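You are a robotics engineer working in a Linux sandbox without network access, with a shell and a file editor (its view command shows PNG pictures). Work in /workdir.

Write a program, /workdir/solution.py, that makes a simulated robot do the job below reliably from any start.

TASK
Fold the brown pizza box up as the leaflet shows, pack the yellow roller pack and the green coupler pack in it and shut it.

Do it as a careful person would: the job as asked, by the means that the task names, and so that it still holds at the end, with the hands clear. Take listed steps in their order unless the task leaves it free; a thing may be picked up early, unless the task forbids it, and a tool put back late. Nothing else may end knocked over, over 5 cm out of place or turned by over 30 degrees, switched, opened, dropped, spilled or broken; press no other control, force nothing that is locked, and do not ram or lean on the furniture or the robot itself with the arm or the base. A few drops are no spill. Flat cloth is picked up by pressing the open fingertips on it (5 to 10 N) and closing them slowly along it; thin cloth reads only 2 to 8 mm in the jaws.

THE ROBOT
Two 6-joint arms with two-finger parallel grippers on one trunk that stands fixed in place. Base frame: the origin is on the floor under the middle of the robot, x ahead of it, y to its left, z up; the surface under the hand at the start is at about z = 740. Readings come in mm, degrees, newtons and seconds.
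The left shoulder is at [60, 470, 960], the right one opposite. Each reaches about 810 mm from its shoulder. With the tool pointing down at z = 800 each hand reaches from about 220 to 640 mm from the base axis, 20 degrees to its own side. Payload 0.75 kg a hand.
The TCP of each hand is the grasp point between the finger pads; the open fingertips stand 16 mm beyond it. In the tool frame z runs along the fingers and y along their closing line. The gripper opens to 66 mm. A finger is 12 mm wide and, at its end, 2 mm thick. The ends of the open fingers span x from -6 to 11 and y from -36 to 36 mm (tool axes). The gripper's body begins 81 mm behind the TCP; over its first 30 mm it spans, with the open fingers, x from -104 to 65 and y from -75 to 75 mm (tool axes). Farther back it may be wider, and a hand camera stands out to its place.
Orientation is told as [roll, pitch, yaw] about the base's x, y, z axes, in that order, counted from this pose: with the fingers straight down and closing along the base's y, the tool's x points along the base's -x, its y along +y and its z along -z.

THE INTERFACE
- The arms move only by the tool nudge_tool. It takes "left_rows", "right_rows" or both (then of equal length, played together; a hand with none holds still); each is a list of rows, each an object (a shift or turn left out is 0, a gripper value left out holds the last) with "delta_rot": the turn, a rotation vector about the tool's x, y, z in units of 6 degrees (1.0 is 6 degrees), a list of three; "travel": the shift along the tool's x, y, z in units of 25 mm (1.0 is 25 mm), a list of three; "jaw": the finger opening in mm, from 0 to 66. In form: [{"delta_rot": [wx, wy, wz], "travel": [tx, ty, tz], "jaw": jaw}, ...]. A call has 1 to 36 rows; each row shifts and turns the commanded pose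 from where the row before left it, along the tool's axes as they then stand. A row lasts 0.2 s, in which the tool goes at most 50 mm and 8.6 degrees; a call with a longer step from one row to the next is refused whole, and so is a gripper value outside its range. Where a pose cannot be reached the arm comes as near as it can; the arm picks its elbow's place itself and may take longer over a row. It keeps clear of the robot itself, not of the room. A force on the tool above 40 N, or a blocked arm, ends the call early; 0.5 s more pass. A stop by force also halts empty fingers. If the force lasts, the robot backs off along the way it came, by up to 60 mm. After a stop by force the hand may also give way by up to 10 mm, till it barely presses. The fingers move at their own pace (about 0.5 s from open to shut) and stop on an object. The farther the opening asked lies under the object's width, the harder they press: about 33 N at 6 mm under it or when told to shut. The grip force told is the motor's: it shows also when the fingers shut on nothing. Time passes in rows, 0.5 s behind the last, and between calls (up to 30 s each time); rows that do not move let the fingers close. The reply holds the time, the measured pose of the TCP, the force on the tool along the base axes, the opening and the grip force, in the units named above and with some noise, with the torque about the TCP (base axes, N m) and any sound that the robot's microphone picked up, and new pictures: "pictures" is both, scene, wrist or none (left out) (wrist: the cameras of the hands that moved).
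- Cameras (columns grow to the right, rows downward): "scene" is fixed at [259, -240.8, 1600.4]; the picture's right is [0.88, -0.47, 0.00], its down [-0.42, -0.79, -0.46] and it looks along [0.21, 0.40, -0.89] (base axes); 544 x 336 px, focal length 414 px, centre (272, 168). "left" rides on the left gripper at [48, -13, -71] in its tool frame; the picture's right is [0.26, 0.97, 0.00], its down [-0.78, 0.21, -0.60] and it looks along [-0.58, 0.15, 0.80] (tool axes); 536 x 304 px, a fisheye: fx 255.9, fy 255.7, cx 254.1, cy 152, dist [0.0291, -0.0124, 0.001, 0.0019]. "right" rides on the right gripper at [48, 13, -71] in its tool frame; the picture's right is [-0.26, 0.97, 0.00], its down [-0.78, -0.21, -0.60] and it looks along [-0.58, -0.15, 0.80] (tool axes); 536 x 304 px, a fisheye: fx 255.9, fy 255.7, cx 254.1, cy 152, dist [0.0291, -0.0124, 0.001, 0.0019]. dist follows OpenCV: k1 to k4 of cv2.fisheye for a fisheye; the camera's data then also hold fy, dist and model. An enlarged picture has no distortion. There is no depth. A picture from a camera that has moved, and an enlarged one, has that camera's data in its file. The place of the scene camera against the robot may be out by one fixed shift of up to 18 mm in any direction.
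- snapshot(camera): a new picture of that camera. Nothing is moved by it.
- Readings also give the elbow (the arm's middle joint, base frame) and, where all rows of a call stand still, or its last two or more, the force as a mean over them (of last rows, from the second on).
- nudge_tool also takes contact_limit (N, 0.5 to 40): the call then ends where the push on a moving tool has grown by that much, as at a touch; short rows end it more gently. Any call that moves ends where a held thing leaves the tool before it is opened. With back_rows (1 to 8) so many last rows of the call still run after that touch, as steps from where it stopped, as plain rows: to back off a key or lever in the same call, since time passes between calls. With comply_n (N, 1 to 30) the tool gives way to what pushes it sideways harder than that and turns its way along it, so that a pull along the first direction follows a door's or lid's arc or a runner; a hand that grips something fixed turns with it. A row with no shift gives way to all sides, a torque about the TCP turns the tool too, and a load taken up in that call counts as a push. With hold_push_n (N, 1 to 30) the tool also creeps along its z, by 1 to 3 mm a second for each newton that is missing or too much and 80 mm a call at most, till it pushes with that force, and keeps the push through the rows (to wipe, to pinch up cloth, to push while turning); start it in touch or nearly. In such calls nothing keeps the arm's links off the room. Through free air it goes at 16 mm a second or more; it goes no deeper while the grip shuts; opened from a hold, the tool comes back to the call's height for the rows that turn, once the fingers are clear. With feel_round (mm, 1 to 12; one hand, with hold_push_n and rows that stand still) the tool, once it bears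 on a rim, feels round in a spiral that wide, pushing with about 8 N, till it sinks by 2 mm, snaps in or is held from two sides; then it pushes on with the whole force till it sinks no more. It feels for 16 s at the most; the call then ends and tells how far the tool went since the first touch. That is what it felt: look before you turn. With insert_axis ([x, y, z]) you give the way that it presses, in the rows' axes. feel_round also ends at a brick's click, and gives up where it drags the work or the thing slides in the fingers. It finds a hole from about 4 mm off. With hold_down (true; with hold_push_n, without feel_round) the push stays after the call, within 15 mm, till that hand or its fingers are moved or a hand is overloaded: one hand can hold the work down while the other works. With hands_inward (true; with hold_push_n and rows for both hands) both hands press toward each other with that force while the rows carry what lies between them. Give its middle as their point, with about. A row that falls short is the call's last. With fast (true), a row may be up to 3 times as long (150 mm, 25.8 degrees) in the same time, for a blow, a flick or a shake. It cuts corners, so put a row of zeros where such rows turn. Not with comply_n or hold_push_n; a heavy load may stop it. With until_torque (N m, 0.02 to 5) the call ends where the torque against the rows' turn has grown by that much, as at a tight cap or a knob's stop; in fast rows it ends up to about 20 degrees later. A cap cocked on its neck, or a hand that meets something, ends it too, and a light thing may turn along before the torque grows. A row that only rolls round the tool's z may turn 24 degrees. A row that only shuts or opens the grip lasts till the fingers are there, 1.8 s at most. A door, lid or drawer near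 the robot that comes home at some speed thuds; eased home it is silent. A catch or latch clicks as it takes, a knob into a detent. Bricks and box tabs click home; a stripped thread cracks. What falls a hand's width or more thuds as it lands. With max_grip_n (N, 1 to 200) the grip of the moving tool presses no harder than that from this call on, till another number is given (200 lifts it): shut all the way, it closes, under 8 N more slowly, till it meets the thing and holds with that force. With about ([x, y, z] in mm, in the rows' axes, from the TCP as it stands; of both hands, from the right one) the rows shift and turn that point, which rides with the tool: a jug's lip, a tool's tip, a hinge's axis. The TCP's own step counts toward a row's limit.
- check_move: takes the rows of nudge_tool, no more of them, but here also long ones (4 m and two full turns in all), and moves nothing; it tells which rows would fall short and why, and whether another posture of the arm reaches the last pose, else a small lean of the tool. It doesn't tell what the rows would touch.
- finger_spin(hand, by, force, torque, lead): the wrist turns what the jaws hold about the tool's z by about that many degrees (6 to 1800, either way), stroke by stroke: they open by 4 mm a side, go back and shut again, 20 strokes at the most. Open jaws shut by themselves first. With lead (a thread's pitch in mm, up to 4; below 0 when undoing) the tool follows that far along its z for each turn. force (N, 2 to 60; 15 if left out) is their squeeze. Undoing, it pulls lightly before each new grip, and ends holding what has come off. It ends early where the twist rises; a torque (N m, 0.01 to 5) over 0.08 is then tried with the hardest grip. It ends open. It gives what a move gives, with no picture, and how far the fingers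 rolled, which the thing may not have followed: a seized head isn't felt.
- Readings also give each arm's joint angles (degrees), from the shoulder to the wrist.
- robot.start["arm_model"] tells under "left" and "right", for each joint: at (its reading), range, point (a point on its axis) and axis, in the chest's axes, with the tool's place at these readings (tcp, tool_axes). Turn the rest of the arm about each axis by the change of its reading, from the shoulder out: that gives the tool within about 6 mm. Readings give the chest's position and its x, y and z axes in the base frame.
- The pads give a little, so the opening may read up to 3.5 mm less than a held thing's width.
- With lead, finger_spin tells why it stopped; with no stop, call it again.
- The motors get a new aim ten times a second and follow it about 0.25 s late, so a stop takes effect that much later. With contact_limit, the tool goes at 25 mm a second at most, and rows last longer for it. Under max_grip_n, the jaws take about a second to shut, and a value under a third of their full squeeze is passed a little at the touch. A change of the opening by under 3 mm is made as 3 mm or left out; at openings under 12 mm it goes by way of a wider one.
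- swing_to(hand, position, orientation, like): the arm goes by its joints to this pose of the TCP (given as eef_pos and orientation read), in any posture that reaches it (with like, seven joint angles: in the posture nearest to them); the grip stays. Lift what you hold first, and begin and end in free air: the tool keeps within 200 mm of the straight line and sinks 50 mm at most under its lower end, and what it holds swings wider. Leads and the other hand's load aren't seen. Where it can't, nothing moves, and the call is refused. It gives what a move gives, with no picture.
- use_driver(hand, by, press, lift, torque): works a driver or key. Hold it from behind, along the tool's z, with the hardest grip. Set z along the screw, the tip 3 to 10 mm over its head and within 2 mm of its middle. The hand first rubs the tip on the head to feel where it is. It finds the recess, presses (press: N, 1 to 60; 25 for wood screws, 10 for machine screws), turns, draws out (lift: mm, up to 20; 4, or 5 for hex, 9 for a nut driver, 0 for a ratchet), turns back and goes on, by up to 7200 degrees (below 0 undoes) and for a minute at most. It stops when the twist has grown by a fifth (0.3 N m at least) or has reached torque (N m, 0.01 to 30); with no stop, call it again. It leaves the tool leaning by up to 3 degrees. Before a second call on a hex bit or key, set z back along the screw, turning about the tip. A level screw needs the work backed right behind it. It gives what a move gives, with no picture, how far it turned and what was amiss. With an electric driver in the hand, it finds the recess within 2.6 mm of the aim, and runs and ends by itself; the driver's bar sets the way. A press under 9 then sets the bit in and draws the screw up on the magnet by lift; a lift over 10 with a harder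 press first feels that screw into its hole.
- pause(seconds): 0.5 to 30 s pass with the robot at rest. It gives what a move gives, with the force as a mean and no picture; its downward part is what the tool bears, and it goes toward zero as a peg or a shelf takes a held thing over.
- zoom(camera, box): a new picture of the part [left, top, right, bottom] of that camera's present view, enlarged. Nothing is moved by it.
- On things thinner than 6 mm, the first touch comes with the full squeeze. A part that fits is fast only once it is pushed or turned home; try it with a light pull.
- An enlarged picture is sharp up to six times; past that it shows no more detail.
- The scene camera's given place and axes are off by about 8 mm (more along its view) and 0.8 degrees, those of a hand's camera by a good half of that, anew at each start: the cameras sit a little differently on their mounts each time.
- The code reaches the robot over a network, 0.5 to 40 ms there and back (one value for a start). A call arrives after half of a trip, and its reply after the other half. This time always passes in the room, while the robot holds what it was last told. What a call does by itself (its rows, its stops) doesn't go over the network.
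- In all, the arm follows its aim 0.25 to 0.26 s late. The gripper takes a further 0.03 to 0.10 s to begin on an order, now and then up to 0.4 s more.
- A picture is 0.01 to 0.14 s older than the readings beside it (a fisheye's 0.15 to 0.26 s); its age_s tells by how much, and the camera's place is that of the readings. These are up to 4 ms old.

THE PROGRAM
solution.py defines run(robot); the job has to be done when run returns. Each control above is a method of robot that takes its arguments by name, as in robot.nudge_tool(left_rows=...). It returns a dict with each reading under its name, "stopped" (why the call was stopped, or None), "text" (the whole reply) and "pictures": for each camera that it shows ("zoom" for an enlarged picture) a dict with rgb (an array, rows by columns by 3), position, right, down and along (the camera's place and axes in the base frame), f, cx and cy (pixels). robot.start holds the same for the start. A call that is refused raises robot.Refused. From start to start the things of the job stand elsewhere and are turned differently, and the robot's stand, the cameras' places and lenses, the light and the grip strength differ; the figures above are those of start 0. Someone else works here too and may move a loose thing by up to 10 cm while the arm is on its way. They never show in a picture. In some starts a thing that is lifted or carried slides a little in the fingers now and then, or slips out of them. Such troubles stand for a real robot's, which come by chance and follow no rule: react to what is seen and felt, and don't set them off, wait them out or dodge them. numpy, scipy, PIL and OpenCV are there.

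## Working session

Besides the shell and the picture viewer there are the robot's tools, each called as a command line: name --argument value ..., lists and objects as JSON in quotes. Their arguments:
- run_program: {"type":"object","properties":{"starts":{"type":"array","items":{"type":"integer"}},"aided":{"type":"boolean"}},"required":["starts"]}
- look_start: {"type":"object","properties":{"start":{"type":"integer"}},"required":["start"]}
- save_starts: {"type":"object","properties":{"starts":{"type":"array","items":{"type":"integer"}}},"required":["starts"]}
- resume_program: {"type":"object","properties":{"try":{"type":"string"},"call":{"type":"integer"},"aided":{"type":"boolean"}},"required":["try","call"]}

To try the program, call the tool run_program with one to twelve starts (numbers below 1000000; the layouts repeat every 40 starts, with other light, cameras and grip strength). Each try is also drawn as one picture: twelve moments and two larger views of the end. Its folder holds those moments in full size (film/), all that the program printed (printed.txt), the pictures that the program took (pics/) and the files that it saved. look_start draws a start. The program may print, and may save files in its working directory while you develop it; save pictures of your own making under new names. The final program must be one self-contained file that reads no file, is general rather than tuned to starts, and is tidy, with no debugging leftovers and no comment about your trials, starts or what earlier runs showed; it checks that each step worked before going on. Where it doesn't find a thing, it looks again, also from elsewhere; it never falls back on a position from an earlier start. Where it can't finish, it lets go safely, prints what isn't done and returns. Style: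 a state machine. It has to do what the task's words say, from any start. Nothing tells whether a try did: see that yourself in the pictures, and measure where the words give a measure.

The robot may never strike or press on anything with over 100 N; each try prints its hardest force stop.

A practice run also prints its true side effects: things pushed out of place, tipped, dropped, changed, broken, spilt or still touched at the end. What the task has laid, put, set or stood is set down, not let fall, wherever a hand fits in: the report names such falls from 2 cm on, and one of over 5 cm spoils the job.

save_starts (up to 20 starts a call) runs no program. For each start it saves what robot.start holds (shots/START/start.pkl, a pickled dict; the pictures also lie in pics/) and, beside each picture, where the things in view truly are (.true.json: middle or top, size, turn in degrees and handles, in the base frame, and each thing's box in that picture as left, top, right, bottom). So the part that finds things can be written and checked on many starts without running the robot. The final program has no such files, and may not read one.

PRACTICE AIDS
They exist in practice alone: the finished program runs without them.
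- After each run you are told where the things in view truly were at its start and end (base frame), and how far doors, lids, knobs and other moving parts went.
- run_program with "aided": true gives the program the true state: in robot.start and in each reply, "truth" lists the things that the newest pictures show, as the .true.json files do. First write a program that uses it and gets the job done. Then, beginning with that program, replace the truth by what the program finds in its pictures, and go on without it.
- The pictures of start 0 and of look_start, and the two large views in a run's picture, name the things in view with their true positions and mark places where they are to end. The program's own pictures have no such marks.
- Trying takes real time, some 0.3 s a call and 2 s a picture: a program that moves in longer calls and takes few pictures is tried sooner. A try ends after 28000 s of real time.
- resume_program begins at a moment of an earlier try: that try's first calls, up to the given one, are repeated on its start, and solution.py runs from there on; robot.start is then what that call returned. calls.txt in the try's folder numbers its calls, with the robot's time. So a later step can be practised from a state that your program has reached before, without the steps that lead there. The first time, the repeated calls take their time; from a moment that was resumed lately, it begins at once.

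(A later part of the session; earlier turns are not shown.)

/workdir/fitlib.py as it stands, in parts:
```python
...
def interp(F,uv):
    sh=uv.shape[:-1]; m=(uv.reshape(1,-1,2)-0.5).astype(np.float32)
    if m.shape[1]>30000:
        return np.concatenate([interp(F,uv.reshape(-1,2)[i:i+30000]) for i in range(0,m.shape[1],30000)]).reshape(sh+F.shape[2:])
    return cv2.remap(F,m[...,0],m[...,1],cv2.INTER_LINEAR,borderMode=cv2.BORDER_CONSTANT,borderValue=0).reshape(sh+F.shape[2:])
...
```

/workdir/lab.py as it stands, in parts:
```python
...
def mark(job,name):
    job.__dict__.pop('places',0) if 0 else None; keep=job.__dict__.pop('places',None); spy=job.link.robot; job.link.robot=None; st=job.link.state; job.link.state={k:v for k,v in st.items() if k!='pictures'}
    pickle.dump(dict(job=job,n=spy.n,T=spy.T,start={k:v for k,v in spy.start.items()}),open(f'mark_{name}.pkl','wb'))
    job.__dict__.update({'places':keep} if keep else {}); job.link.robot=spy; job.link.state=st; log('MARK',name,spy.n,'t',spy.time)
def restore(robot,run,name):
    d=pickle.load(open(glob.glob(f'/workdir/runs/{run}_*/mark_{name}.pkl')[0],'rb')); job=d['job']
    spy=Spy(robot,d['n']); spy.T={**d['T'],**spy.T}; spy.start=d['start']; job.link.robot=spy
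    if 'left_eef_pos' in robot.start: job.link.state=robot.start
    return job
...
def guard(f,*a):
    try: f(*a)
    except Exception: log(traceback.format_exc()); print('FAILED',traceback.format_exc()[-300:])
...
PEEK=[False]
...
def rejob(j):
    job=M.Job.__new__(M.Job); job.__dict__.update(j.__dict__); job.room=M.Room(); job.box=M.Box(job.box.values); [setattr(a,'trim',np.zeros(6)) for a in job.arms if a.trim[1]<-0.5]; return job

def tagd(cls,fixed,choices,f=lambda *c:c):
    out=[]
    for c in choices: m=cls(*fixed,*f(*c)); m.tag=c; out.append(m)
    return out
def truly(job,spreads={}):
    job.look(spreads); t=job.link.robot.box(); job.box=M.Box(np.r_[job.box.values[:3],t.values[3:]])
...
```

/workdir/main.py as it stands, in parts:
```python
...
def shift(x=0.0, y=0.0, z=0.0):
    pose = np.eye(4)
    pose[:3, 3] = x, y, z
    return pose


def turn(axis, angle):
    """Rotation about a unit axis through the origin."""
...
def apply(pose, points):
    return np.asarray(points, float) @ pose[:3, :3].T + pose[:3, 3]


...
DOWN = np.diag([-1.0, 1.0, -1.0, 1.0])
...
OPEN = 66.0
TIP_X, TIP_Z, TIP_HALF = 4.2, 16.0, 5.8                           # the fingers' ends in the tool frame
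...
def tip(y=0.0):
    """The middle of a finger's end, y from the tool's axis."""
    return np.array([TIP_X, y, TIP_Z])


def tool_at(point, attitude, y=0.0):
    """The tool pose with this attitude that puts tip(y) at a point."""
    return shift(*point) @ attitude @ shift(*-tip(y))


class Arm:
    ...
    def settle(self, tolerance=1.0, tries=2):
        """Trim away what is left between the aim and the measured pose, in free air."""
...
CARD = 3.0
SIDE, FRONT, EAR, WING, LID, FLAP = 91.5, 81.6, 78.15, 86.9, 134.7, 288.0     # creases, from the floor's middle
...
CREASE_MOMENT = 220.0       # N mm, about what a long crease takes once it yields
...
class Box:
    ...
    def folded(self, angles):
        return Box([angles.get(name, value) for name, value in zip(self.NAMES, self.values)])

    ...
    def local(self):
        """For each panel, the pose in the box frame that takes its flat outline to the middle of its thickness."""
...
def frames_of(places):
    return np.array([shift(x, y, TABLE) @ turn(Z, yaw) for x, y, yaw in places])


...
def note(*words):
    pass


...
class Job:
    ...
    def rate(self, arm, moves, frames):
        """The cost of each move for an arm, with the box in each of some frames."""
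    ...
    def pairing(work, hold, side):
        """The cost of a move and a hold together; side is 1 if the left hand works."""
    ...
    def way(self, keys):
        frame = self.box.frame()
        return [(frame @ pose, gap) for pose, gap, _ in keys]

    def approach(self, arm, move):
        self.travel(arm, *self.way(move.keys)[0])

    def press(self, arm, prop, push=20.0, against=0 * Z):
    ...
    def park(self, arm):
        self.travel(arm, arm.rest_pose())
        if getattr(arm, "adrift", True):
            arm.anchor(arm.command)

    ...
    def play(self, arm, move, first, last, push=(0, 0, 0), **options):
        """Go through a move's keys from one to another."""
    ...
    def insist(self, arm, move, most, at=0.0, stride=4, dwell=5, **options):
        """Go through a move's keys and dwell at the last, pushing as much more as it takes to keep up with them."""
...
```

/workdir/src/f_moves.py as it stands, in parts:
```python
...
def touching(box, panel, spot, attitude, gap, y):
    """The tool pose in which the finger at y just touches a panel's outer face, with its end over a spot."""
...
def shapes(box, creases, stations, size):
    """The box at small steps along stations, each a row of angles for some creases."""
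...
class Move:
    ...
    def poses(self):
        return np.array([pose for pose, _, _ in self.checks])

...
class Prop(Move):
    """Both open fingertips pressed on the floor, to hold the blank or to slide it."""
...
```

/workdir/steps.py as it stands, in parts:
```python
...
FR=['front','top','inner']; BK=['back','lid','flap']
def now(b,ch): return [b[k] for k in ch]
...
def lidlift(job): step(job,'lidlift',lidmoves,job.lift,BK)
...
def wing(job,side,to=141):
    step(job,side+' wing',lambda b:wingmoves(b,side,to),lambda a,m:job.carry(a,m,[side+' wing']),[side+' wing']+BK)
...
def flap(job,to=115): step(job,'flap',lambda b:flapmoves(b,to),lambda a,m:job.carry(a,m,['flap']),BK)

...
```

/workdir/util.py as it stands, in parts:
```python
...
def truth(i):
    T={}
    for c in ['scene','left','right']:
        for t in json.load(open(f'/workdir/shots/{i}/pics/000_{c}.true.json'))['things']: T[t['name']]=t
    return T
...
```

```bash
cd /workdir && cat util.py mont.py; ls runs | tail -8; ls runs/046_start6 | head -50; tail -30 runs/046_start6/log.txt
```

```text
import json, pickle, numpy as np, cv2
from mont import mont
def project(pic,P):
    P=np.asarray(P,float); d=P-np.asarray(pic['position'])
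    x=d@np.asarray(pic['right']); y=d@np.asarray(pic['down']); z=d@np.asarray(pic['along'])
    if pic.get('model')=='fisheye':
        r=np.hypot(x,y)+1e-9; th=np.arctan2(r,z); k=pic['dist']
        td=th*(1+k[0]*th**2+k[1]*th**4+k[2]*th**6+k[3]*th**8)
        return np.stack([pic['cx']+pic['f']*td*x/r,pic['cy']+pic['fy']*td*y/r],-1)
    z=np.maximum(z,1e-3)
    return np.stack([pic['cx']+pic['f']*x/z,pic['cy']+pic['f']*y/z],-1)
def ortho(pic,z,x0=0,x1=800,y0=-500,y1=650,s=2.0):
    xs=np.arange(x1,x0,-s); ys=np.arange(y1,y0,-s)
    X,Y=np.meshgrid(xs,ys,indexing='ij')
    uv=project(pic,np.stack([X,Y,np.full_like(X,z)],-1)).astype(np.float32)-0.5
    return cv2.remap(np.ascontiguousarray(pic['rgb'][...,::-1]),uv[...,0],uv[...,1],cv2.INTER_LINEAR)
def start(i): return pickle.load(open(f'/workdir/shots/{i}/start.pkl','rb'))
def truth(i):
    T={}
    for c in ['scene','left','right']:
        for t in json.load(open(f'/workdir/shots/{i}/pics/000_{c}.true.json'))['things']: T[t['name']]=t
    return T
def loadpic(path):
    p=json.load(open(path[:-4]+'.json')); p={k:(np.array(v) if isinstance(v,list) else v) for k,v in p.items()}
    p['rgb']=cv2.imread(path)[...,::-1].copy(); return p
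import sys, numpy as np, cv2
def mont(files, cols, out, scale=1.0, labels=None):
    ims=[cv2.imread(f) if isinstance(f,str) else f for f in files]
    ims=[cv2.resize(i,None,fx=scale,fy=scale,interpolation=cv2.INTER_AREA if scale<1 else cv2.INTER_CUBIC) for i in ims]
    h=max(i.shape[0] for i in ims); w=max(i.shape[1] for i in ims)
    rows=(len(ims)+cols-1)//cols
    M=np.zeros((rows*h,cols*w,3),np.uint8)
    for k,i in enumerate(ims):
        r,c=divmod(k,cols); M[r*h:r*h+i.shape[0],c*w:c*w+i.shape[1]]=i
        l=labels[k] if labels else (files[k].split('/')[-1][:-4] if isinstance(files[k],str) else str(k))
        cv2.putText(M,str(l),(c*w+3,r*h+14),cv2.FONT_HERSHEY_SIMPLEX,0.5,(0,0,0),3)
        cv2.putText(M,str(l),(c*w+3,r*h+14),cv2.FONT_HERSHEY_SIMPLEX,0.5,(0,255,255),1)
    cv2.imwrite(out,M)
if __name__=='__main__':
    mont(sys.argv[4:],int(sys.argv[2]),sys.argv[1],float(sys.argv[3]))
040_start6
041_start6
042_start6
043_start6
044_start6
045_start6
046_start6
047_start6
calls.txt
film
film.png
log.txt
mark_curl.pkl
ov390_0.png
ov453_0.png
pics
pk394.png
pk396.png
pk398.png
pk400.png
pk402.png
pk404.png
pk406.png
pk408.png
pk410.png
pk412.png
pk414.png
pk416.png
pk418.png
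pk420.png
pk422.png
pk424.png
pk426.png
pk428.png
pk430.png
pk432.png
pk434.png
pk436.png
pk438.png
pk440.png
pk442.png
pk444.png
pk446.png
printed.txt
solution.py
  398 insist e [-1  1  2] g 65 F 11 [74, 17, 4] -1.7 | front=77 top=14 inner=1.9 FFE=88 NFE=88 tilt=1
  400 insist e [0 0 0] g 65 F 14 [90, 20, 5] -2.2 | front=90 top=19 inner=4.6 FFE=90 NFE=91
  402 insist e [ 0 -2  0] g 65 F 15 [90, 37, 7] -2.2 | front=90 top=32 inner=11 FFE=90 NFE=92
  404 insist e [ 0 -1 -1] g 65 F 17 [90, 53, 8] -1.2 | front=91 top=52 inner=13 FFE=92 NFE=93
  406 insist e [ 0 -2 -1] g 65 F 16 [90, 70, 10] -1.4 | front=91 top=70 inner=13 FFE=93 NFE=95
  408 insist e [ 2 -1  2] g 65 F 9 [90, 87, 11] -1.8 | front=91 top=84 inner=13 FFE=94 NFE=96
  410 insist e [ 1 -3  2] g 50 F 14 [90, 95, 21] -1.1 | front=88 top=97 inner=22 FFE=90 NFE=90
  412 insist e [ 0 -3  2] g 40 F 14 [90, 96, 38] -0.6 | front=88 top=97 inner=40 FFE=90 NFE=90
  ! 413 nudge_tool stopped in row 2 (right hand): the held thing left the tool; the commanded pose is now the measured one
  414 insist e [0 0 0] g 30 F 10 [90, 97, 55] -0.3 | front=89 top=97 inner=57 FFE=90 NFE=90
  416 insist e [1 0 8] g 32 F 8 [90, 97, 55] -0.3 | front=89 top=97 inner=55 FFE=90 NFE=90
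  ! 417 nudge_tool stopped in row 3 (right hand): the held thing left the tool; the commanded pose is now the measured one
  418 insist e [0 0 0] g 30 F 1 [90, 97, 55] 3.2 | front=89 top=97 inner=59 FFE=90 NFE=90
  420 insist e [1 0 4] g 31 F 7 [90, 97, 55] 3.2 | front=89 top=97 inner=59 FFE=90 NFE=90
  422 insist e [ 1 -1  0] g 31 F 5 [90, 97, 55] 4.7 | front=89 top=97 inner=61 FFE=90 NFE=90
  424 closing e [6 2 9] g 25 F 17 5.7 | front=89 top=90 inner=72 FFE=90 NFE=90 tilt=3
  426 closing e [ 7  2 10] g 20 F 18 10.3 | front=89 top=82 inner=84 FFE=90 NFE=90 tilt=4
  428 closing e [7 2 9] g 15 F 18 10.9 | front=89 top=73 inner=98 FFE=90 NFE=90 tilt=3
  430 closing e [5 2 8] g 11 F 17 17.4 | front=90 top=70 inner=108 FFE=90 NFE=90 tilt=3
  432 closing e [4 3 8] g 11 F 17 16.7 | front=90 top=70 inner=109 FFE=90 NFE=90 tilt=3
  434 closing e [3 2 8] g 9 F 14 20.7 | front=90 top=76 inner=105 FFE=90 NFE=90 tilt=3
  436 light e [4 2 8] g 9 F 11 7.5 | front=90 top=76 inner=104 FFE=90 NFE=90 tilt=3
  438 drag e [3 1 4] g 9 F 4 | front=90 top=79 inner=101 FFE=90 NFE=90
  ! 439 nudge_tool heard: click, click
  440 drag e [2 1 5] g 9 F 11 | front=90 top=80 inner=100 FFE=90 NFE=90
  442 drag e [2 1 2] g 9 F 12 | front=90 top=81 inner=100 FFE=90 NFE=90
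  444 eased e [2 0 2] g 8 F 3 | front=90 top=81 inner=100 FFE=90 NFE=90
  446 opened e [2 1 2] g 30 F 2 | front=90 top=81 inner=98 FFE=90 NFE=90
453 look [343.7  64.7  -4.1] err [-0.3 -3.3 -1.1] fit 149 front=90±1.5 top=79±14.9 inner=110±16.8 FFE=82±0.8 NFE=111±15.3 | front=90 top=81 inner=98 FW=90 FFE=90 FBE=85 NW=90 NFE=90 NBE=85
MARK curl 453 t 669.1
```

```bash
cd /workdir && cat > solution.py <<'EOF'
import sys; sys.path.insert(0,'/workdir')
from steps import *
def run(robot): guard(body,robot)
def body(robot):
    job=rejob(restore(robot,'046','curl')); PEEK[0]=True
    for a in job.arms: a.adrift=True; job.park(a)
    truly(job)
    lidlift(job)
    wing(job,'near')
EOF
ls view | head -40; python3 -c "
from util import *
T=truth(6)
for k,t in T.items(): print(k,{a:b for a,b in t.items() if a not in('name','box')})
"
```

```text
a.png
b.png
m.png
brown pizza box {'centre': [380.0, 126.0, 741.0], 'size': [183.0, 163.0, 3.0], 'yaw': -5.0, 'tilt': 0, 'foot_top_z': [740.0, 743.0]}
yellow roller pack {'centre': [556.0, -203.0, 757.0], 'size': [70.0, 46.0, 17.0], 'yaw': 99.0, 'tilt': 0, 'foot_top_z': [749.0, 766.0]}
brown pizza box inside {'top': [381.0, 128.0, 743.0], 'size': [156.0, 126.0], 'yaw': -5.0}
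green coupler pack {'centre': [447.0, -221.0, 757.0], 'size': [62.0, 50.0, 16.0], 'yaw': 99.0, 'tilt': 0, 'foot_top_z': [749.0, 765.0]}
brown pizza box back wall {'centre': [390.0, 234.0, 741.0], 'moves': 'turns', 'axis': [1.0, -0.08, 0.0], 'pivot': [387.0, 208.0, 741.0], 'now': -0.0, 'shut_open': [90.0, 0.0]}
brown pizza box left back ear {'centre': [272.0, 244.0, 741.0], 'handles': [[284.0, 265.0, 741.0]], 'moves': 'turns', 'axis': [1.0, -0.08, 0.0], 'pivot': [269.0, 214.0, 741.0], 'now': 0.0, 'shut_open': [90.0, 0.0]}
brown pizza box left side {'centre': [263.0, 136.0, 741.0], 'moves': 'turns', 'axis': [0.08, 1.0, 0.0], 'pivot': [289.0, 134.0, 741.0], 'now': -0.0, 'shut_open': [90.0, 0.0]}
brown pizza box right back ear {'centre': [507.0, 224.0, 741.0], 'handles': [[505.0, 247.0, 741.0]], 'moves': 'turns', 'axis': [1.0, -0.08, 0.0], 'pivot': [505.0, 194.0, 741.0], 'now': 0.0, 'shut_open': [90.0, 0.0]}
brown pizza box right side {'centre': [498.0, 117.0, 741.0], 'moves': 'turns', 'axis': [-0.08, -1.0, 0.0], 'pivot': [472.0, 119.0, 741.0], 'now': 0.0, 'shut_open': [90.0, 0.0]}
brown pizza box lid {'centre': [398.0, 337.0, 741.0], 'moves': 'turns', 'axis': [1.0, -0.08, 0.0], 'pivot': [392.0, 261.0, 741.0], 'now': 0.0, 'shut_open': [90.0, 0.0]}
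brown pizza box front wall {'centre': [371.0, 19.0, 741.0], 'moves': 'turns', 'axis': [-1.0, 0.08, 0.0], 'pivot': [374.0, 45.0, 741.0], 'now': -0.0, 'shut_open': [90.0, 0.0]}
brown pizza box left lid wing {'centre': [291.0, 349.0, 741.0], 'handles': [[276.0, 363.0, 741.0]], 'moves': 'turns', 'axis': [0.08, 1.0, 0.0], 'pivot': [312.0, 344.0, 741.0], 'now': 0.0, 'shut_open': [90.0, 0.0]}
brown pizza box left front ear {'centre': [254.0, 29.0, 741.0], 'handles': [[262.0, 6.0, 741.0]], 'moves': 'turns', 'axis': [-1.0, 0.08, 0.0], 'pivot': [256.0, 58.0, 741.0], 'now': -0.0, 'shut_open': [90.0, 0.0]}
brown pizza box right lid wing {'centre': [506.0, 331.0, 741.0], 'handles': [[523.0, 342.0, 741.0]], 'moves': 'turns', 'axis': [-0.08, -1.0, 0.0], 'pivot': [485.0, 330.0, 741.0], 'now': 0.0, 'shut_open': [90.0, 0.0]}
brown pizza box wall top {'centre': [369.0, -11.0, 741.0], 'moves': 'turns', 'axis': [-1.0, 0.08, 0.0], 'pivot': [369.0, -8.0, 741.0], 'now': -0.0, 'shut_open': [90.0, 0.0]}
brown pizza box right front ear {'centre': [489.0, 9.0, 741.0], 'handles': [[483.0, -13.0, 741.0]], 'moves': 'turns', 'axis': [-1.0, 0.08, 0.0], 'pivot': [492.0, 39.0, 741.0], 'now': -0.0, 'shut_open': [90.0, 0.0]}
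```

resume_program --try "046_start6" --call 453 --aided true

```text
start 6: the program ran to its end; ended at 816 s after 94 calls; force stops 0; side effects: none; picture: runs/048_start6/film.png
truly, at the start (base frame, mm): brown pizza box middle [380.0, 126.0, 741.0], turned -5.0 degrees; yellow roller pack middle [556.0, -203.0, 757.0], turned 99.0 degrees; brown pizza box inside top [381.0, 128.0, 743.0], turned -5.0 degrees; green coupler pack middle [447.0, -221.0, 757.0], turned 99.0 degrees; brown pizza box back wall middle [390.0, 234.0, 741.0], turned to -0.0 degrees (shut 90.0, open 0.0); brown pizza box left back ear middle [272.0, 244.0, 741.0], turned to 0.0 degrees (shut 90.0, open 0.0); brown pizza box left side middle [263.0, 136.0, 741.0], turned to -0.0 degrees (shut 90.0, open 0.0); brown pizza box right back ear middle [507.0, 224.0, 741.0], turned to 0.0 degrees (shut 90.0, open 0.0); brown pizza box right side middle [498.0, 117.0, 741.0], turned to 0.0 degrees (shut 90.0, open 0.0); brown pizza box lid middle [398.0, 337.0, 741.0], turned to 0.0 degrees (shut 90.0, open 0.0); brown pizza box front wall middle [371.0, 19.0, 741.0], turned to -0.0 degrees (shut 90.0, open 0.0); brown pizza box left lid wing middle [291.0, 349.0, 741.0], turned to 0.0 degrees (shut 90.0, open 0.0); brown pizza box left front ear middle [254.0, 29.0, 741.0], turned to -0.0 degrees (shut 90.0, open 0.0); brown pizza box right lid wing middle [506.0, 331.0, 741.0], turned to 0.0 degrees (shut 90.0, open 0.0); brown pizza box wall top middle [369.0, -11.0, 741.0], turned to -0.0 degrees (shut 90.0, open 0.0); brown pizza box right front ear middle [489.0, 9.0, 741.0], turned to -0.0 degrees (shut 90.0, open 0.0)
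truly, at the end (base frame, mm): brown pizza box middle [344.0, 66.0, 741.0], turned -3.0 degrees; yellow roller pack middle [556.0, -203.0, 757.0], turned 99.0 degrees; brown pizza box inside top [344.0, 68.0, 743.0], turned -3.0 degrees; green coupler pack middle [447.0, -221.0, 757.0], turned 99.0 degrees; brown pizza box lid flap middle [358.0, 317.0, 893.0], turned to 1.3 degrees (shut 90.0, open 0.0); brown pizza box left lid wing middle [264.0, 240.0, 843.0], turned to 81.0 degrees (shut 90.0, open 0.0)
truly, parts that move: brown pizza box back wall turns from 90 (shut) to 0 (open) degrees: -0 at the start, -0 to 90.5 on the way, 37.4 at the end; brown pizza box left back ear turns from 90 (shut) to 0 (open) degrees: 0 at the start, -69.5 to 147.3 on the way, 85.8 at the end; brown pizza box left side turns from 90 (shut) to 0 (open) degrees: -0 at the start, -0 to 158.2 on the way, 89.8 at the end; brown pizza box right back ear turns from 90 (shut) to 0 (open) degrees: 0 at the start, -72.4 to 148.1 on the way, 86.2 at the end; brown pizza box right side turns from 90 (shut) to 0 (open) degrees: 0 at the start, 0 to 159.3 on the way, 90 at the end; brown pizza box lid turns from 90 (shut) to 0 (open) degrees: 0 at the start, -0.1 to 19.4 on the way, 5.5 at the end; brown pizza box front wall turns from 90 (shut) to 0 (open) degrees: -0 at the start, -0 to 90.6 on the way, 89.5 at the end; brown pizza box left lid wing turns from 90 (shut) to 0 (open) degrees: 0 at the start, 0 to 140.7 on the way, 81 at the end
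```

```bash
cd /workdir && cat runs/048_start6/log.txt
```

```text
458 look [344.1  66.3  -4. ] err [ 0.1 -1.7 -1. ] fit 126  | front=90 top=81 inner=98 FW=90 FFE=90 FBE=85 NW=90 NFE=90 NBE=85
== lidlift t 672.4
plan 22.8 [344.1  66.3  -4. ] left (0, 28, 1, 0.6) crowd 0.0 hold [ 0. 25.] 32.0
466 look [344.1  65.4  -3.8] err [ 0.5 -1.4 -0.7] fit 106  | front=90 top=81 inner=98 FW=90 FFE=90 FBE=85 NW=90 NFE=90 NBE=85
  473 down e [2 0 0] g 66 F 12 | back=0.0 lid=-0.0 flap=0.0
  475 edge e [1 6 0] g 66 F 17 | back=0.0 lid=-0.0 flap=0.0
  477 rock e [2 2 1] g 66 F 21 | back=0.4 lid=1.0 flap=0.0
  479 yaw e [3 0 1] g 66 F 15 | back=0.4 lid=1.0 flap=0.0
  481 up e [3 0 0] g 66 F 12 | back=1.1 lid=2.1 flap=0.0
  483 insist e [1 0 1] g 66 F 8 [7, 6, 1] 0.0 | back=6.5 lid=6.0 flap=0.6
  485 insist e [2 2 2] g 66 F 8 [12, 10, 2] -0.3 | back=12 lid=11 flap=1.8
  487 insist e [0 3 0] g 58 F 6 [20, 14, 3] -0.9 | back=19 lid=14 flap=2.8
  489 insist e [0 2 1] g 49 F 7 [32, 14, 3] -0.2 | back=30 lid=16 flap=3.0
  491 insist e [0 0 2] g 41 F 4 [43, 14, 3] -0.1 | back=42 lid=17 flap=3.0
  493 insist e [ 0  0 -1] g 32 F 11 [55, 15, 3] -0.4 | back=54 lid=17 flap=3.0
  495 insist e [-1  2 -1] g 29 F 11 [67, 15, 3] -0.4 | back=65 lid=16 flap=3.0
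  497 insist e [-1  1 -1] g 29 F 10 [78, 15, 3] 0.3 | back=78 lid=16 flap=3.0
  499 insist e [-1  0 -1] g 29 F 11 [90, 15, 3] 0.5 | back=90 lid=15 flap=2.9
  501 insist e [ 0 -1  0] g 29 F 14 [90, 19, 3] 0.2 | back=90 lid=19 flap=2.9
  503 insist e [ 1 -2  0] g 29 F 14 [90, 19, 3] -0.3 | back=90 lid=19 flap=2.9
  505 insist e [ 1 -2  0] g 29 F 3 [90, 19, 3] -0.9 | back=90 lid=19 flap=2.9
  507 insist e [ 1 -1  0] g 29 F 12 [90, 19, 3] -1.7 | back=90 lid=19 flap=2.9
  509 insist e [ 1 -1  0] g 29 F 9 [90, 19, 3] -1.9 | back=90 lid=19 flap=2.9
  511 insist e [1 0 0] g 29 F 10 [90, 19, 3] -2.2 | back=90 lid=19 flap=2.9
518 look [344.2  66.   -4. ] err [ 0.2 -2.  -1. ] fit 140 back=40±2.5 lid=8±3.9 flap=26±1.8 | front=90 top=81 inner=98 back=42 lid=6.5 FW=90 FFE=90 FBE=87 NW=90 NFE=90 NBE=86
MARK lidlift 518 t 752.1
== near wing t 752.1
plan 24.2 [344.2  66.   -4. ] left (54, 1, -15) crowd 8.1 hold [ 0. 55.] 32.0
525 look [344.   65.9  -3.8] err [ 0.4 -0.5 -0.5] fit 137  | front=90 top=81 inner=98 back=41 lid=6.4 FW=90 FFE=90 FBE=87 NW=90 NFE=90 NBE=86
  529 play e [-1 -2  2] g 60 F 4 [0] | NWg=0.0 back=41 lid=6.4 flap=1.4
  534 gripped e [-2 -1  2] g 6 F 4 | NWg=20 back=45 lid=5.6 flap=1.3
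  536 play e [-2  1 -1] g 2 F 10 [141] | NWg=140 back=24 lid=10 flap=1.3
  538 dwelt e [-2  1 -2] g 2 F 9 | NWg=141 back=24 lid=10 flap=1.3
  540 play e [0 1 0] g 2 F 10 [92] | NWg=92 back=42 lid=5.5 flap=1.3
547 look [344.4  64.3  -3.8] err [ 0.4 -1.7 -0.8] fit 138 back=36±1.4 lid=7±2.1 flap=-0±2.2 NWg=77±0.4 | front=90 top=81 inner=98 back=37 lid=5.5 FW=90 FFE=90 FBE=86 NW=90 NWg=81 NFE=90 NBE=86
MARK near_wing 547 t 815.5
```

View /workdir/runs/048_start6/film.png

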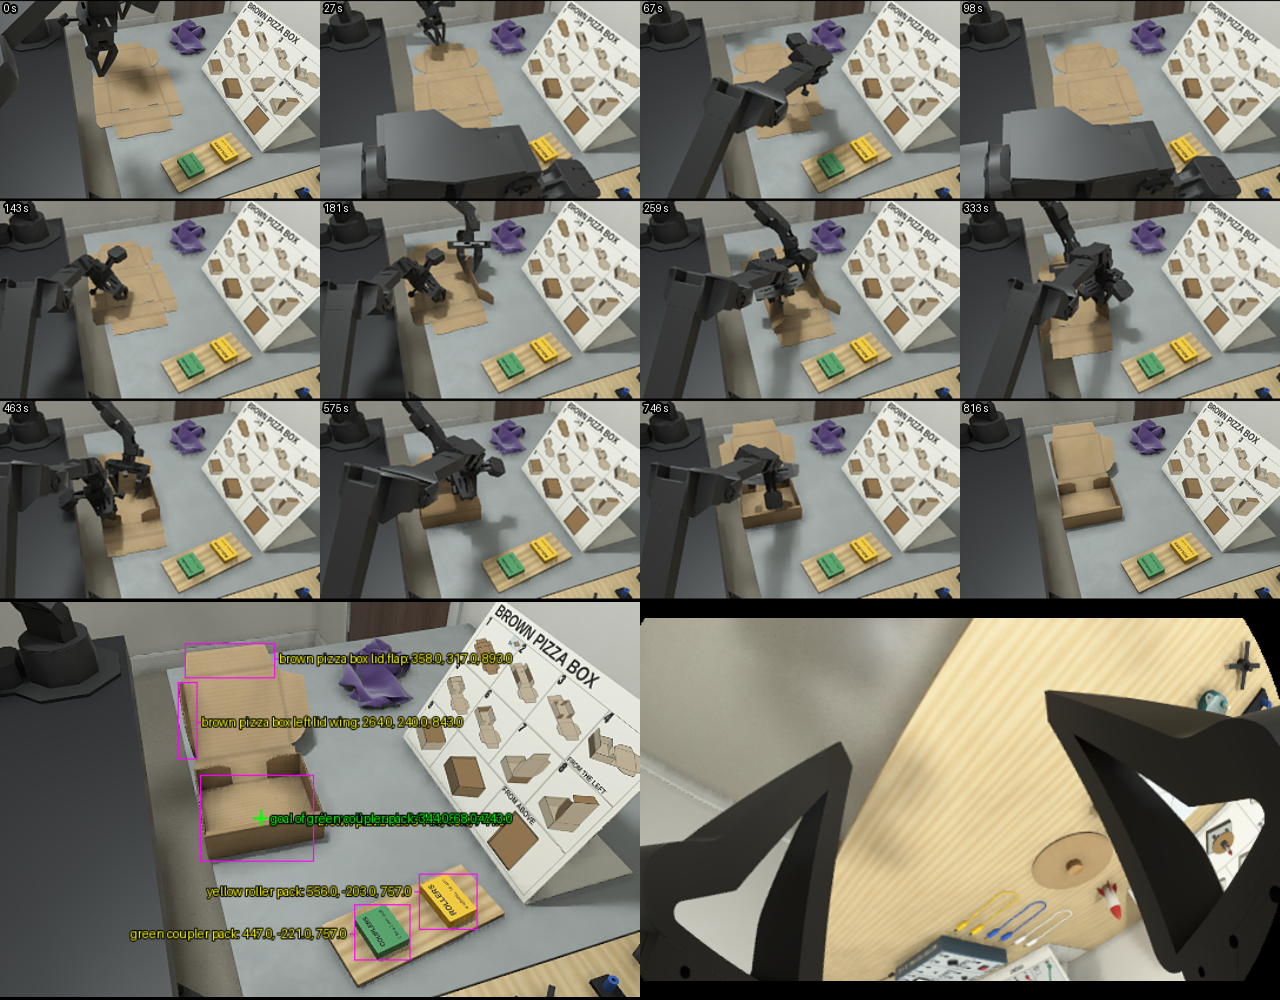

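```bash
cd /workdir && cat > solution.py <<'EOF'
import sys; sys.path.insert(0,'/workdir')
from steps import *
def run(robot): guard(body,robot)
def body(robot):
    job=rejob(restore(robot,'048','near_wing')); PEEK[0]=True
    wing(job,'far',146)
    flap(job,135)
EOF
```

```text
(no output)
```

resume_program --try "048_start6" --call 547 --aided true

```text
start 6: the program ran to its end; ended at 984 s after 86 calls; force stops 0; side effects: none; picture: runs/049_start6/film.png
truly, at the start (base frame, mm): brown pizza box middle [380.0, 126.0, 741.0], turned -5.0 degrees; yellow roller pack middle [556.0, -203.0, 757.0], turned 99.0 degrees; brown pizza box inside top [381.0, 128.0, 743.0], turned -5.0 degrees; green coupler pack middle [447.0, -221.0, 757.0], turned 99.0 degrees; brown pizza box back wall middle [390.0, 234.0, 741.0], turned to -0.0 degrees (shut 90.0, open 0.0); brown pizza box left back ear middle [272.0, 244.0, 741.0], turned to 0.0 degrees (shut 90.0, open 0.0); brown pizza box left side middle [263.0, 136.0, 741.0], turned to -0.0 degrees (shut 90.0, open 0.0); brown pizza box right back ear middle [507.0, 224.0, 741.0], turned to 0.0 degrees (shut 90.0, open 0.0); brown pizza box right side middle [498.0, 117.0, 741.0], turned to 0.0 degrees (shut 90.0, open 0.0); brown pizza box lid middle [398.0, 337.0, 741.0], turned to 0.0 degrees (shut 90.0, open 0.0); brown pizza box front wall middle [371.0, 19.0, 741.0], turned to -0.0 degrees (shut 90.0, open 0.0); brown pizza box left lid wing middle [291.0, 349.0, 741.0], turned to 0.0 degrees (shut 90.0, open 0.0); brown pizza box left front ear middle [254.0, 29.0, 741.0], turned to -0.0 degrees (shut 90.0, open 0.0); brown pizza box right lid wing middle [506.0, 331.0, 741.0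], turned to 0.0 degrees (shut 90.0, open 0.0); brown pizza box wall top middle [369.0, -11.0, 741.0], turned to -0.0 degrees (shut 90.0, open 0.0); brown pizza box right front ear middle [489.0, 9.0, 741.0], turned to -0.0 degrees (shut 90.0, open 0.0)
truly, at the end (base frame, mm): brown pizza box middle [308.0, 116.0, 741.0], turned -3.0 degrees; yellow roller pack middle [556.0, -203.0, 757.0], turned 99.0 degrees; brown pizza box inside top [309.0, 118.0, 743.0], turned -3.0 degrees; green coupler pack middle [447.0, -221.0, 757.0], turned 99.0 degrees; brown pizza box lid flap middle [322.0, 354.0, 884.0], turned to 77.0 degrees (shut 90.0, open 0.0); brown pizza box left lid wing middle [229.0, 298.0, 835.0], turned to 80.8 degrees (shut 90.0, open 0.0); brown pizza box lid middle [319.0, 303.0, 817.0], turned to 5.8 degrees (shut 90.0, open 0.0); brown pizza box right lid wing middle [408.0, 288.0, 835.0], turned to 82.4 degrees (shut 90.0, open 0.0)
truly, parts that move: brown pizza box back wall turns from 90 (shut) to 0 (open) degrees: -0 at the start, -0 to 90.5 on the way, 32 at the end; brown pizza box left back ear turns from 90 (shut) to 0 (open) degrees: 0 at the start, 0 to 90 on the way, 85.1 at the end; brown pizza box left side turns from 90 (shut) to 0 (open) degrees: -0 at the start, -0 to 90.2 on the way, 89.7 at the end; brown pizza box right back ear turns from 90 (shut) to 0 (open) degrees: 0 at the start, 0 to 90 on the way, 85.5 at the end; brown pizza box right side turns from 90 (shut) to 0 (open) degrees: 0 at the start, 0 to 90.2 on the way, 90 at the end; brown pizza box lid turns from 90 (shut) to 0 (open) degrees: 0 at the start, 0 to 19.4 on the way, 5.8 at the end; brown pizza box front wall turns from 90 (shut) to 0 (open) degrees: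 -0 at the start, -0 to 89.5 on the way, 89.5 at the end; brown pizza box left lid wing turns from 90 (shut) to 0 (open) degrees: 0 at the start, 0 to 140.7 on the way, 80.8 at the end
```

```bash
cd /workdir && cat $(ls -d runs/* | tail -1)/log.txt
```

```text
== far wing t 815.5
plan 44.1 [290.   70.   -3.8] left (54, -1, 0) crowd 15.9 hold [ 0. 25.] 18.0
  556 slid e [-4  3  1] g 66 F 13 [ 0. 25.  3.] 0.0 0.0 | FWg=0.0 back=34 lid=5.3 flap=1.3
  want [290.   70.   -3.8]
562 look [285.   75.7  -5. ] err [-2.  -0.3 -1. ] fit 78  | front=90 top=81 inner=98 back=34 lid=5.3 FW=90 FFE=90 FBE=86 NW=90 NWg=81 NFE=90 NBE=85
563 look [284.7  76.   -5.1] err [-2.3  0.  -1.1] fit 82  | front=90 top=81 inner=98 back=34 lid=5.3 FW=90 FFE=90 FBE=86 NW=90 NWg=81 NFE=90 NBE=85
plan 32.0 [284.7  76.   -5.1] left (54, 1, 15) crowd 19.3 hold [40. 25.] 32.0
570 look [283.7  75.1  -5.6] err [-2.3 -0.1 -1.3] fit 134  | front=90 top=81 inner=98 back=33 lid=5.3 FW=90 FFE=90 FBE=86 NW=90 NWg=81 NFE=90 NBE=85
  573 play e [ 2 -1  1] g 60 F 16 [0] | FWg=0.0 back=33 lid=5.3 flap=1.3
  577 gripped e [-2  1  1] g 2 F 16 | FWg=32 back=36 lid=4.8 flap=1.3
  579 play e [ 2  7 -3] g 2 F 14 [146] | FWg=143 back=48 lid=3.9 flap=-17
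  581 dwelt e [ 1  7 -3] g 2 F 13 | FWg=143 back=48 lid=3.2 flap=-17
  583 play e [-2  5 -2] g 2 F 11 [95] | FWg=95 back=33 lid=5.9 flap=-5.7
590 look [285.2  75.6  -4.3] err [ 0.2 -1.4 -0.3] fit 120 back=30±1.1 lid=11±1.8 flap=-11±2.1 FWg=79±0.4 | front=90 top=81 inner=98 back=33 lid=5.7 flap=-5.7 FW=90 FWg=82 FFE=90 FBE=86 NW=90 NWg=81 NFE=90 NBE=85
MARK far_wing 590 t 898.5
== flap t 898.5
plan 43.7 [310.  110.   -4.3] left (0, 70, -1, 20) crowd 4.6 hold [ 0. 25.] 32.0
  599 slid e [1 7 1] g 66 F 11 [ 0. 25.  3.] 0.0 0.5 | back=32 lid=5.3 flap=-5.7
  want [310.  110.   -4.3]
605 look [311.  116.   -3.7] err [ 2.  -0.  -0.7] fit 80  | front=90 top=81 inner=98 back=32 lid=5.3 flap=-5.7 FW=90 FWg=82 FFE=90 FBE=86 NW=90 NWg=81 NFE=90 NBE=85
606 look [310.9 116.2  -3.7] err [ 1.9  0.2 -0.7] fit 73  | front=90 top=81 inner=98 back=32 lid=5.3 flap=-5.7 FW=90 FWg=82 FFE=90 FBE=86 NW=90 NWg=81 NFE=90 NBE=85
plan 32.3 [310.9 116.2  -3.7] left (0, 70, -1, 20) crowd 4.6 hold [ 0. 25.] 32.0
613 look [310.9 113.9  -3.4] err [ 2.9 -0.9 -0.1] fit 102  | front=90 top=81 inner=98 back=32 lid=5.3 flap=-5.7 FW=90 FWg=82 FFE=90 FBE=86 NW=90 NWg=81 NFE=90 NBE=85
  616 play e [2 2 0] g 44 F 6 [-6] | back=32 lid=5.3 flap=-5.7
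  620 gripped e [ 1  0 -1] g 2 F 3 | back=32 lid=5.4 flap=-5.6
  622 play e [ 1 -3 -1] g 2 F 7 [135] | back=19 lid=5.8 flap=133
  624 dwelt e [ 1 -3 -1] g 2 F 6 | back=19 lid=5.8 flap=134
  626 play e [ 0 -3  1] g 2 F 13 [89] | back=32 lid=5.8 flap=87
633 look [309.3 114.6  -3.9] err [ 1.3 -1.4 -0.9] fit 95 back=29±1.0 lid=10±1.7 flap=73±0.5 | front=90 top=81 inner=98 back=32 lid=5.8 flap=77 FW=90 FWg=82 FFE=90 FBE=86 NW=90 NWg=81 NFE=90 NBE=85
MARK flap 633 t 984.2
```

```bash
cd /workdir && cat >> src/f_moves.py <<'EOF'


class Shut(Move):
    """Both open fingertips push the lid up from behind, and over."""

    touches = ("back", "lid", "flap")

    def __init__(self, way, along, roll, lean, flip):
        attitude = turn(X, -roll) @ turn(Y, lean) @ turn(Z, 90 * flip) @ DOWN
        gap = OPEN if abs(lean) < 5 else 0.0
        keys, self.forces, self.onward = [], [0 * Z] * 2, [Z] * 2
        for box in way:
            depth = np.interp(box["back"] + box["lid"], (45, 120, 160, 180), (18, 70, 55, 35))
            spot = np.array([along, FLAP - depth, 0]) + attitude[0, 1] * X * gap / 2
            keys.append((touching(box, "lid", spot, attitude, gap, gap / 2)[0], gap, box))
            self.onward.append(box.local["lid"][:3, 2])
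            self.forces.append(CREASE_MOMENT / (FLAP - LID - depth) * self.onward[-1])
        beside = shift(y=14) @ keys[0][0]
        super().__init__([(beside @ shift(z=-60), gap, way[0]), (beside, gap, way[0])] + keys)


class Tuck(Move):
    """Both open fingertips push the hanging flap in under the lid."""

    touches = ("flap",)

    def __init__(self, way, along, roll, lean, flip, depth=34):
        attitude = turn(X, roll) @ turn(Y, lean) @ turn(Z, 90 * flip) @ DOWN
        gap = OPEN if abs(lean) < 5 else 0.0
        spot = np.array([along, FLAP + depth, 0]) + attitude[0, 1] * X * gap / 2
        keys = [(touching(box, "flap", spot, attitude, gap, gap / 2)[0], gap, box) for box in way]
        beside = shift(y=-15) @ keys[0][0]
        super().__init__([(shift(y=-25) @ beside, gap, way[0]), (beside, gap, way[0])] + keys)
EOF
cat >> steps.py <<'EOF'
def wallprops(b):
    ms=[Prop(b,0,-78,h,l*s,56.5) for (h,s),l in product(((90,-1),(270,1)),(30,40,50))]
    for m in ms: m.touches=FR+['far front ear','near front ear']; m.footing=(); m.cost=0
    return ms
def shutmoves(b,stations):
    return tagd(Shut,(shapes(b,['back','lid'],[now(b,['back','lid'])]+stations,5),),product((0,),(20,30),(0,),(-1,1)))
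def tuckmoves(b,lid=68.5,to=110):
    b=b.folded({'back':88,'lid':lid,'near wing':90,'far wing':90})
    return tagd(Tuck,(shapes(b,['flap'],[[b['flap']-3],[to]],6),),product((0,),(45,55),(0,),(-1,1)))
EOF
cat > t12.py <<'EOF'
from steps import *
import pickle
job=rejob(pickle.load(open('runs/049_start6/mark_flap.pkl','rb'))['job'])
class R: time=0
job.link.robot=R()
b=job.box; print(b.values)
S=shutmoves(b,[(50,15),(90,17),(90,90)]); T=tuckmoves(b); P=wallprops(b)
fr=frames_of([b.values[:3],(340,60,0),(340,160,0),(400,100,0)])
for ms,arm in((S,0),(T,1),(P,1)):
    print([m.crowding for m in ms]); print(job.rate(job.arms[arm],ms,fr))
for k in S[0].keys[::4]: print(k[2]['back'],k[2]['lid'],apply(k[0],tip()))
for k in T[0].keys: print(k[2]['flap'],apply(k[0],tip()))
print(P[0].poses[1])
S=shutmoves(b,[(50,15),(90,17),(90,50)])
print([[job.pairing(s,p,1) for p in P] for s in S])
EOF
python3 t12.py
```

```text
[309.3 114.6  -3.9  89.5  80.7  98.4  32.    5.8  77.   90.   82.4  89.6  85.5  89.7  80.8  89.6  85.1]
[0.0, np.float64(3.451627442949132), 0.0, 0.0]
[[0.  3.5 2.5 3. ]
 [0.  3.5 0.1 0.9]
 [0.  3.5 1.7 2. ]
 [0.  3.5 0.  0. ]]
[0.0, 0.0, 0.0, 0.0]
[[ inf 14.9  9.2  9.9]
 [ 6.4  6.4  0.2  0.7]
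 [ 7.3  6.9  7.   7.2]
 [ 1.1  0.7  0.   0. ]]
[0.0, 0.0, 0.0, 0.0, 0.0, 0.0]
[[ 6.5  inf 12.7  7.7  inf 12.6]
 [ 3.8  7.6  3.5  4.6  7.8  3.1]
 [ 0.   5.8  8.5  0.   6.6  8.5]
 [ 0.   0.8  1.2  0.   1.3  1.1]]
32.0 5.8 [ -0.  288.2 142.9]
38.0 8.866666666666667 [ -0.  233.9 114.3]
50.0 15.0 [ -0.  186.8 143. ]
67.77777777777777 15.88888888888889 [ -0.  124.7 157.3]
85.55555555555556 16.77777777777778 [ -0.   71.6 149.2]
90.0 31.6 [ -0.   42.  128.7]
90.0 51.06666666666667 [ -0.   12.8 114.5]
90.0 70.53333333333333 [ -0.  -11.1  89. ]
90.0 90.0 [ -0.  -36.7  58.1]
74.0 [  -0.  -120.3   90.8]
74.0 [ -0.  -95.3  90.8]
74.0 [ -0.  -80.3  90.8]
80.0 [ -0.  -78.1  88.8]
86.0 [ -0.  -75.7  87. ]
92.0 [ -0.  -73.1  85.5]
98.0 [ -0.  -70.4  84.1]
104.0 [ -0.  -67.5  83. ]
110.0 [ -0.  -64.5  82.1]
[[ -0.   -1.    0.   -0. ]
 [ -0.9   0.    0.5 -82.4]
 [ -0.5   0.   -0.9  76.4]
 [  0.    0.    0.    1. ]]
[[np.float64(22.072869401929957), np.float64(11.72903781593768), np.float64(2.4683612508378587), np.float64(17.135107333883653), np.float64(6.04785598160149), 0.0], [np.float64(22.072869401929957), np.float64(11.72903781593768), np.float64(2.4683612508378587), np.float64(17.135107333883653), np.float64(6.04785598160149), 0.0], [np.float64(22.072869401929957), np.float64(11.72903781593768), np.float64(2.4683612508378587), np.float64(17.135107333883653), np.float64(6.04785598160149), 0.0], [np.float64(22.072869401929957), np.float64(11.72903781593768), np.float64(2.4683612508378587), np.float64(17.135107333883653), np.float64(6.04785598160149), 0.0]]
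```

```bash
cd /workdir && python3 - <<'EOF'
s=open('src/f_moves.py').read()
a=s.index("            depth = np.interp(box[\"back\"] + box[\"lid\"], (45, 120"); b=s.index("            self.onward.append(box.local[\"lid\"]")
s=s[:a]+'''            slope = box["back"] + box["lid"]
            depth, side = np.interp(slope, (45, 120, 160, 180), (22, 70, 55, 35)), turn(X, max(slope, 74 - roll))
            corner = apply(box.local["lid"], (along, FLAP, -CARD / 2))
            across = TIP_HALF * abs(side[:3, 2] @ attitude[:3, 0])
            keys.append((tool_at(corner - apply(side, (0, depth, across)), attitude), gap, box))
'''+s[b:]
open('src/f_moves.py','w').write(s)
EOF
python3 t12.py | sed -n 17,25p
cat > solution.py <<'EOF'
import sys; sys.path.insert(0,'/workdir')
from steps import *
def run(robot): guard(body,robot)
def body(robot):
    job=rejob(restore(robot,'049','flap')); PEEK[0]=True; job.watch=BK+['near wing','far wing','near wall','far wall']
    L,R=job.arms; b=job.box
    S=shutmoves(b,[(50,15),(90,17),(90,50)])[2]; P=wallprops(b)[0]
    job.press(R,P,12,against=2*Y); truly(job)
    job.approach(L,S); job.play(L,S,1,1,mm=14); L.settle(2.0); note('beside',job,L)
    job.insist(L,S,6,stride=2,dwell=1,mm=8)
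    truly(job); mark(job,'half')
EOF
```

```text
32.0 5.8 [  0.  274.8 157.7]
38.0 8.866666666666667 [  0.  220.2 123. ]
50.0 15.0 [  0.  172.4 146.5]
67.77777777777777 15.88888888888889 [  0.  120.5 155.8]
85.55555555555556 16.77777777777778 [  0.   71.8 148.2]
90.0 31.6 [  0.   42.  128.7]
90.0 51.06666666666667 [  0.   12.8 114.5]
90.0 70.53333333333333 [  0.  -11.1  89. ]
90.0 90.0 [  0.  -36.7  58.1]
```

resume_program --try "049_start6" --call 633 --aided true

```text
start 6: the program ran to its end; ended at 1020 s after 39 calls; force stops 0; side effects: spares box roll is still touched; spares box lid is still touched; picture: runs/050_start6/film.png
truly, at the start (base frame, mm): brown pizza box middle [380.0, 126.0, 741.0], turned -5.0 degrees; yellow roller pack middle [556.0, -203.0, 757.0], turned 99.0 degrees; brown pizza box inside top [381.0, 128.0, 743.0], turned -5.0 degrees; green coupler pack middle [447.0, -221.0, 757.0], turned 99.0 degrees; brown pizza box back wall middle [390.0, 234.0, 741.0], turned to -0.0 degrees (shut 90.0, open 0.0); brown pizza box left back ear middle [272.0, 244.0, 741.0], turned to 0.0 degrees (shut 90.0, open 0.0); brown pizza box left side middle [263.0, 136.0, 741.0], turned to -0.0 degrees (shut 90.0, open 0.0); brown pizza box right back ear middle [507.0, 224.0, 741.0], turned to 0.0 degrees (shut 90.0, open 0.0); brown pizza box right side middle [498.0, 117.0, 741.0], turned to 0.0 degrees (shut 90.0, open 0.0); brown pizza box lid middle [398.0, 337.0, 741.0], turned to 0.0 degrees (shut 90.0, open 0.0); brown pizza box front wall middle [371.0, 19.0, 741.0], turned to -0.0 degrees (shut 90.0, open 0.0); brown pizza box left lid wing middle [291.0, 349.0, 741.0], turned to 0.0 degrees (shut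 90.0, open 0.0); brown pizza box left front ear middle [254.0, 29.0, 741.0], turned to -0.0 degrees (shut 90.0, open 0.0); brown pizza box right lid wing middle [506.0, 331.0, 741.0], turned to 0.0 degrees (shut 90.0, open 0.0); brown pizza box wall top middle [369.0, -11.0, 741.0], turned to -0.0 degrees (shut 90.0, open 0.0); brown pizza box right front ear middle [489.0, 9.0, 741.0], turned to -0.0 degrees (shut 90.0, open 0.0)
truly, at the end (base frame, mm): brown pizza box middle [313.0, 109.0, 741.0], turned -3.0 degrees; yellow roller pack middle [556.0, -203.0, 757.0], turned 99.0 degrees; green coupler pack middle [447.0, -221.0, 757.0], turned 99.0 degrees; brown pizza box wall top middle [310.0, 32.0, 795.0], turned to 80.8 degrees (shut 90.0, open 0.0); brown pizza box lid middle [315.0, 140.0, 853.0], turned to 39.6 degrees (shut 90.0, open 0.0); brown pizza box inner wall middle [310.0, 35.0, 769.0], turned to 98.4 degrees (shut 90.0, open 0.0); brown pizza box front wall middle [309.0, 28.0, 768.0], turned to 90.5 degrees (shut 90.0, open 0.0); brown pizza box lid flap middle [311.0, 70.0, 900.0], turned to 76.9 degrees (shut 90.0, open 0.0); brown pizza box right lid wing middle [405.0, 118.0, 842.0], turned to 78.1 degrees (shut 90.0, open 0.0); brown pizza box left lid wing middle [223.0, 127.0, 842.0], turned to 77.4 degrees (shut 90.0, open 0.0); brown pizza box back wall middle [317.0, 190.0, 768.0], turned to 91.2 degrees (shut 90.0, open 0.0); brown pizza box right back ear middle [381.0, 174.0, 769.0], turned to 109.9 degrees (shut 90.0, open 0.0); brown pizza box left back ear middle [252.0, 180.0, 769.0], turned to 109.9 degrees (shut 90.0, open 0.0); brown pizza box left side middle [221.0, 114.0, 768.0], turned to 88.7 degrees (shut 90.0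, open 0.0); brown pizza box right side middle [405.0, 105.0, 768.0], turned to 88.7 degrees (shut 90.0, open 0.0); small plywood board middle [502.0, -212.0, 744.0], turned 99.0 degrees
truly, parts that move: brown pizza box back wall turns from 90 (shut) to 0 (open) degrees: -0 at the start, -0 to 91.2 on the way, 91.2 at the end; brown pizza box left back ear turns from 90 (shut) to 0 (open) degrees: 0 at the start, 0 to 109.9 on the way, 109.9 at the end; brown pizza box left side turns from 90 (shut) to 0 (open) degrees: -0 at the start, -0 to 89.8 on the way, 88.7 at the end; brown pizza box right back ear turns from 90 (shut) to 0 (open) degrees: 0 at the start, 0 to 109.9 on the way, 109.9 at the end; brown pizza box right side turns from 90 (shut) to 0 (open) degrees: 0 at the start, 0 to 90 on the way, 88.7 at the end; brown pizza box lid turns from 90 (shut) to 0 (open) degrees: 0 at the start, 0 to 39.8 on the way, 39.6 at the end; brown pizza box front wall turns from 90 (shut) to 0 (open) degrees: -0 at the start, -0 to 90.6 on the way, 90.5 at the end; brown pizza box left lid wing turns from 90 (shut) to 0 (open) degrees: 0 at the start, 0 to 81 on the way, 77.4 at the end
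```

```bash
cd /workdir && d=$(ls -d runs/* | tail -1); cat $d/log.txt; python3 mont.py view/m.png 4 0.62 $(ls $d/pk*.png | tail -12)
```

```text
641 look [308.9 114.4  -3.9] err [ 0.5 -1.4 -0.8] fit 65  | front=90 top=81 inner=98 back=32 lid=5.8 flap=77 FW=90 FWg=82 FFE=90 FBE=86 NW=90 NWg=81 NFE=90 NBE=85
  644 play e [0 0 0] g 66 F 4 [32, 6, 77] | back=32 lid=5.8 flap=77 NWg=81 FWg=82 NW=90 FW=90
  645 beside e [0 0 0] g 66 F 4 | back=32 lid=5.8 flap=77 NWg=81 FWg=82 NW=90 FW=90
  647 insist e [ 1 -1  3] g 66 F 7 [35, 7, 77] 0.0 | back=40 lid=8.4 flap=77 NWg=81 FWg=82 NW=90 FW=90
  649 insist e [0 1 2] g 66 F 7 [41, 10, 77] -1.4 | back=47 lid=8.4 flap=77 NWg=81 FWg=82 NW=90 FW=90
  651 insist e [-1  1  3] g 66 F 5 [47, 13, 77] -1.5 | back=54 lid=8.7 flap=77 NWg=81 FWg=82 NW=90 FW=90
  653 insist e [0 2 3] g 66 F 7 [54, 15, 77] -1.7 | back=60 lid=10 flap=77 NWg=81 FWg=82 NW=90 FW=90
  655 insist e [-1  1  0] g 66 F 8 [63, 16, 77] -1.2 | back=67 lid=11 flap=77 NWg=81 FWg=82 NW=90 FW=90
  657 insist e [0 0 0] g 66 F 8 [72, 16, 77] -0.9 | back=76 lid=11 flap=77 NWg=81 FWg=82 NW=90 FW=90
  659 insist e [1 0 1] g 66 F 8 [81, 17, 77] -1.1 | back=84 lid=12 flap=77 NWg=81 FWg=82 NW=90 FW=90
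  661 insist e [ 0  1 -1] g 66 F 7 [90, 17, 77] -1.2 | back=90 lid=16 flap=77 NWg=81 FWg=82 NW=90 FW=90
  663 insist e [0 1 0] g 66 F 8 [90, 26, 77] -0.7 | back=90 lid=25 flap=77 NWg=81 FWg=82 NW=90 FW=90
  665 insist e [0 1 0] g 66 F 9 [90, 36, 77] 0.3 | back=90 lid=35 flap=77 NWg=81 FWg=82 NW=90 FW=90
  667 insist e [1 6 1] g 66 F 22 [90, 45, 77] 1.2 | back=91 lid=40 flap=77 NWg=80 FWg=82 NW=90 FW=90
  669 insist e [6 8 5] g 66 F 38 [90, 50, 77] 6.0 | back=91 lid=40 flap=77 NWg=78 FWg=78 NW=89 FW=89
  671 insist e [6 8 5] g 66 F 36 [90, 50, 77] 6.0 | back=91 lid=40 flap=77 NWg=77 FWg=78 NW=89 FW=89
672 look [313.8 108.5  -3.6] err [ 0.6 -0.9 -0.7] fit 42  | front=90 top=81 inner=98 back=91 lid=40 flap=77 FW=89 FWg=78 FFE=90 FBE=110 NW=89 NWg=77 NFE=90 NBE=110
MARK half 672 t 1019.5
```

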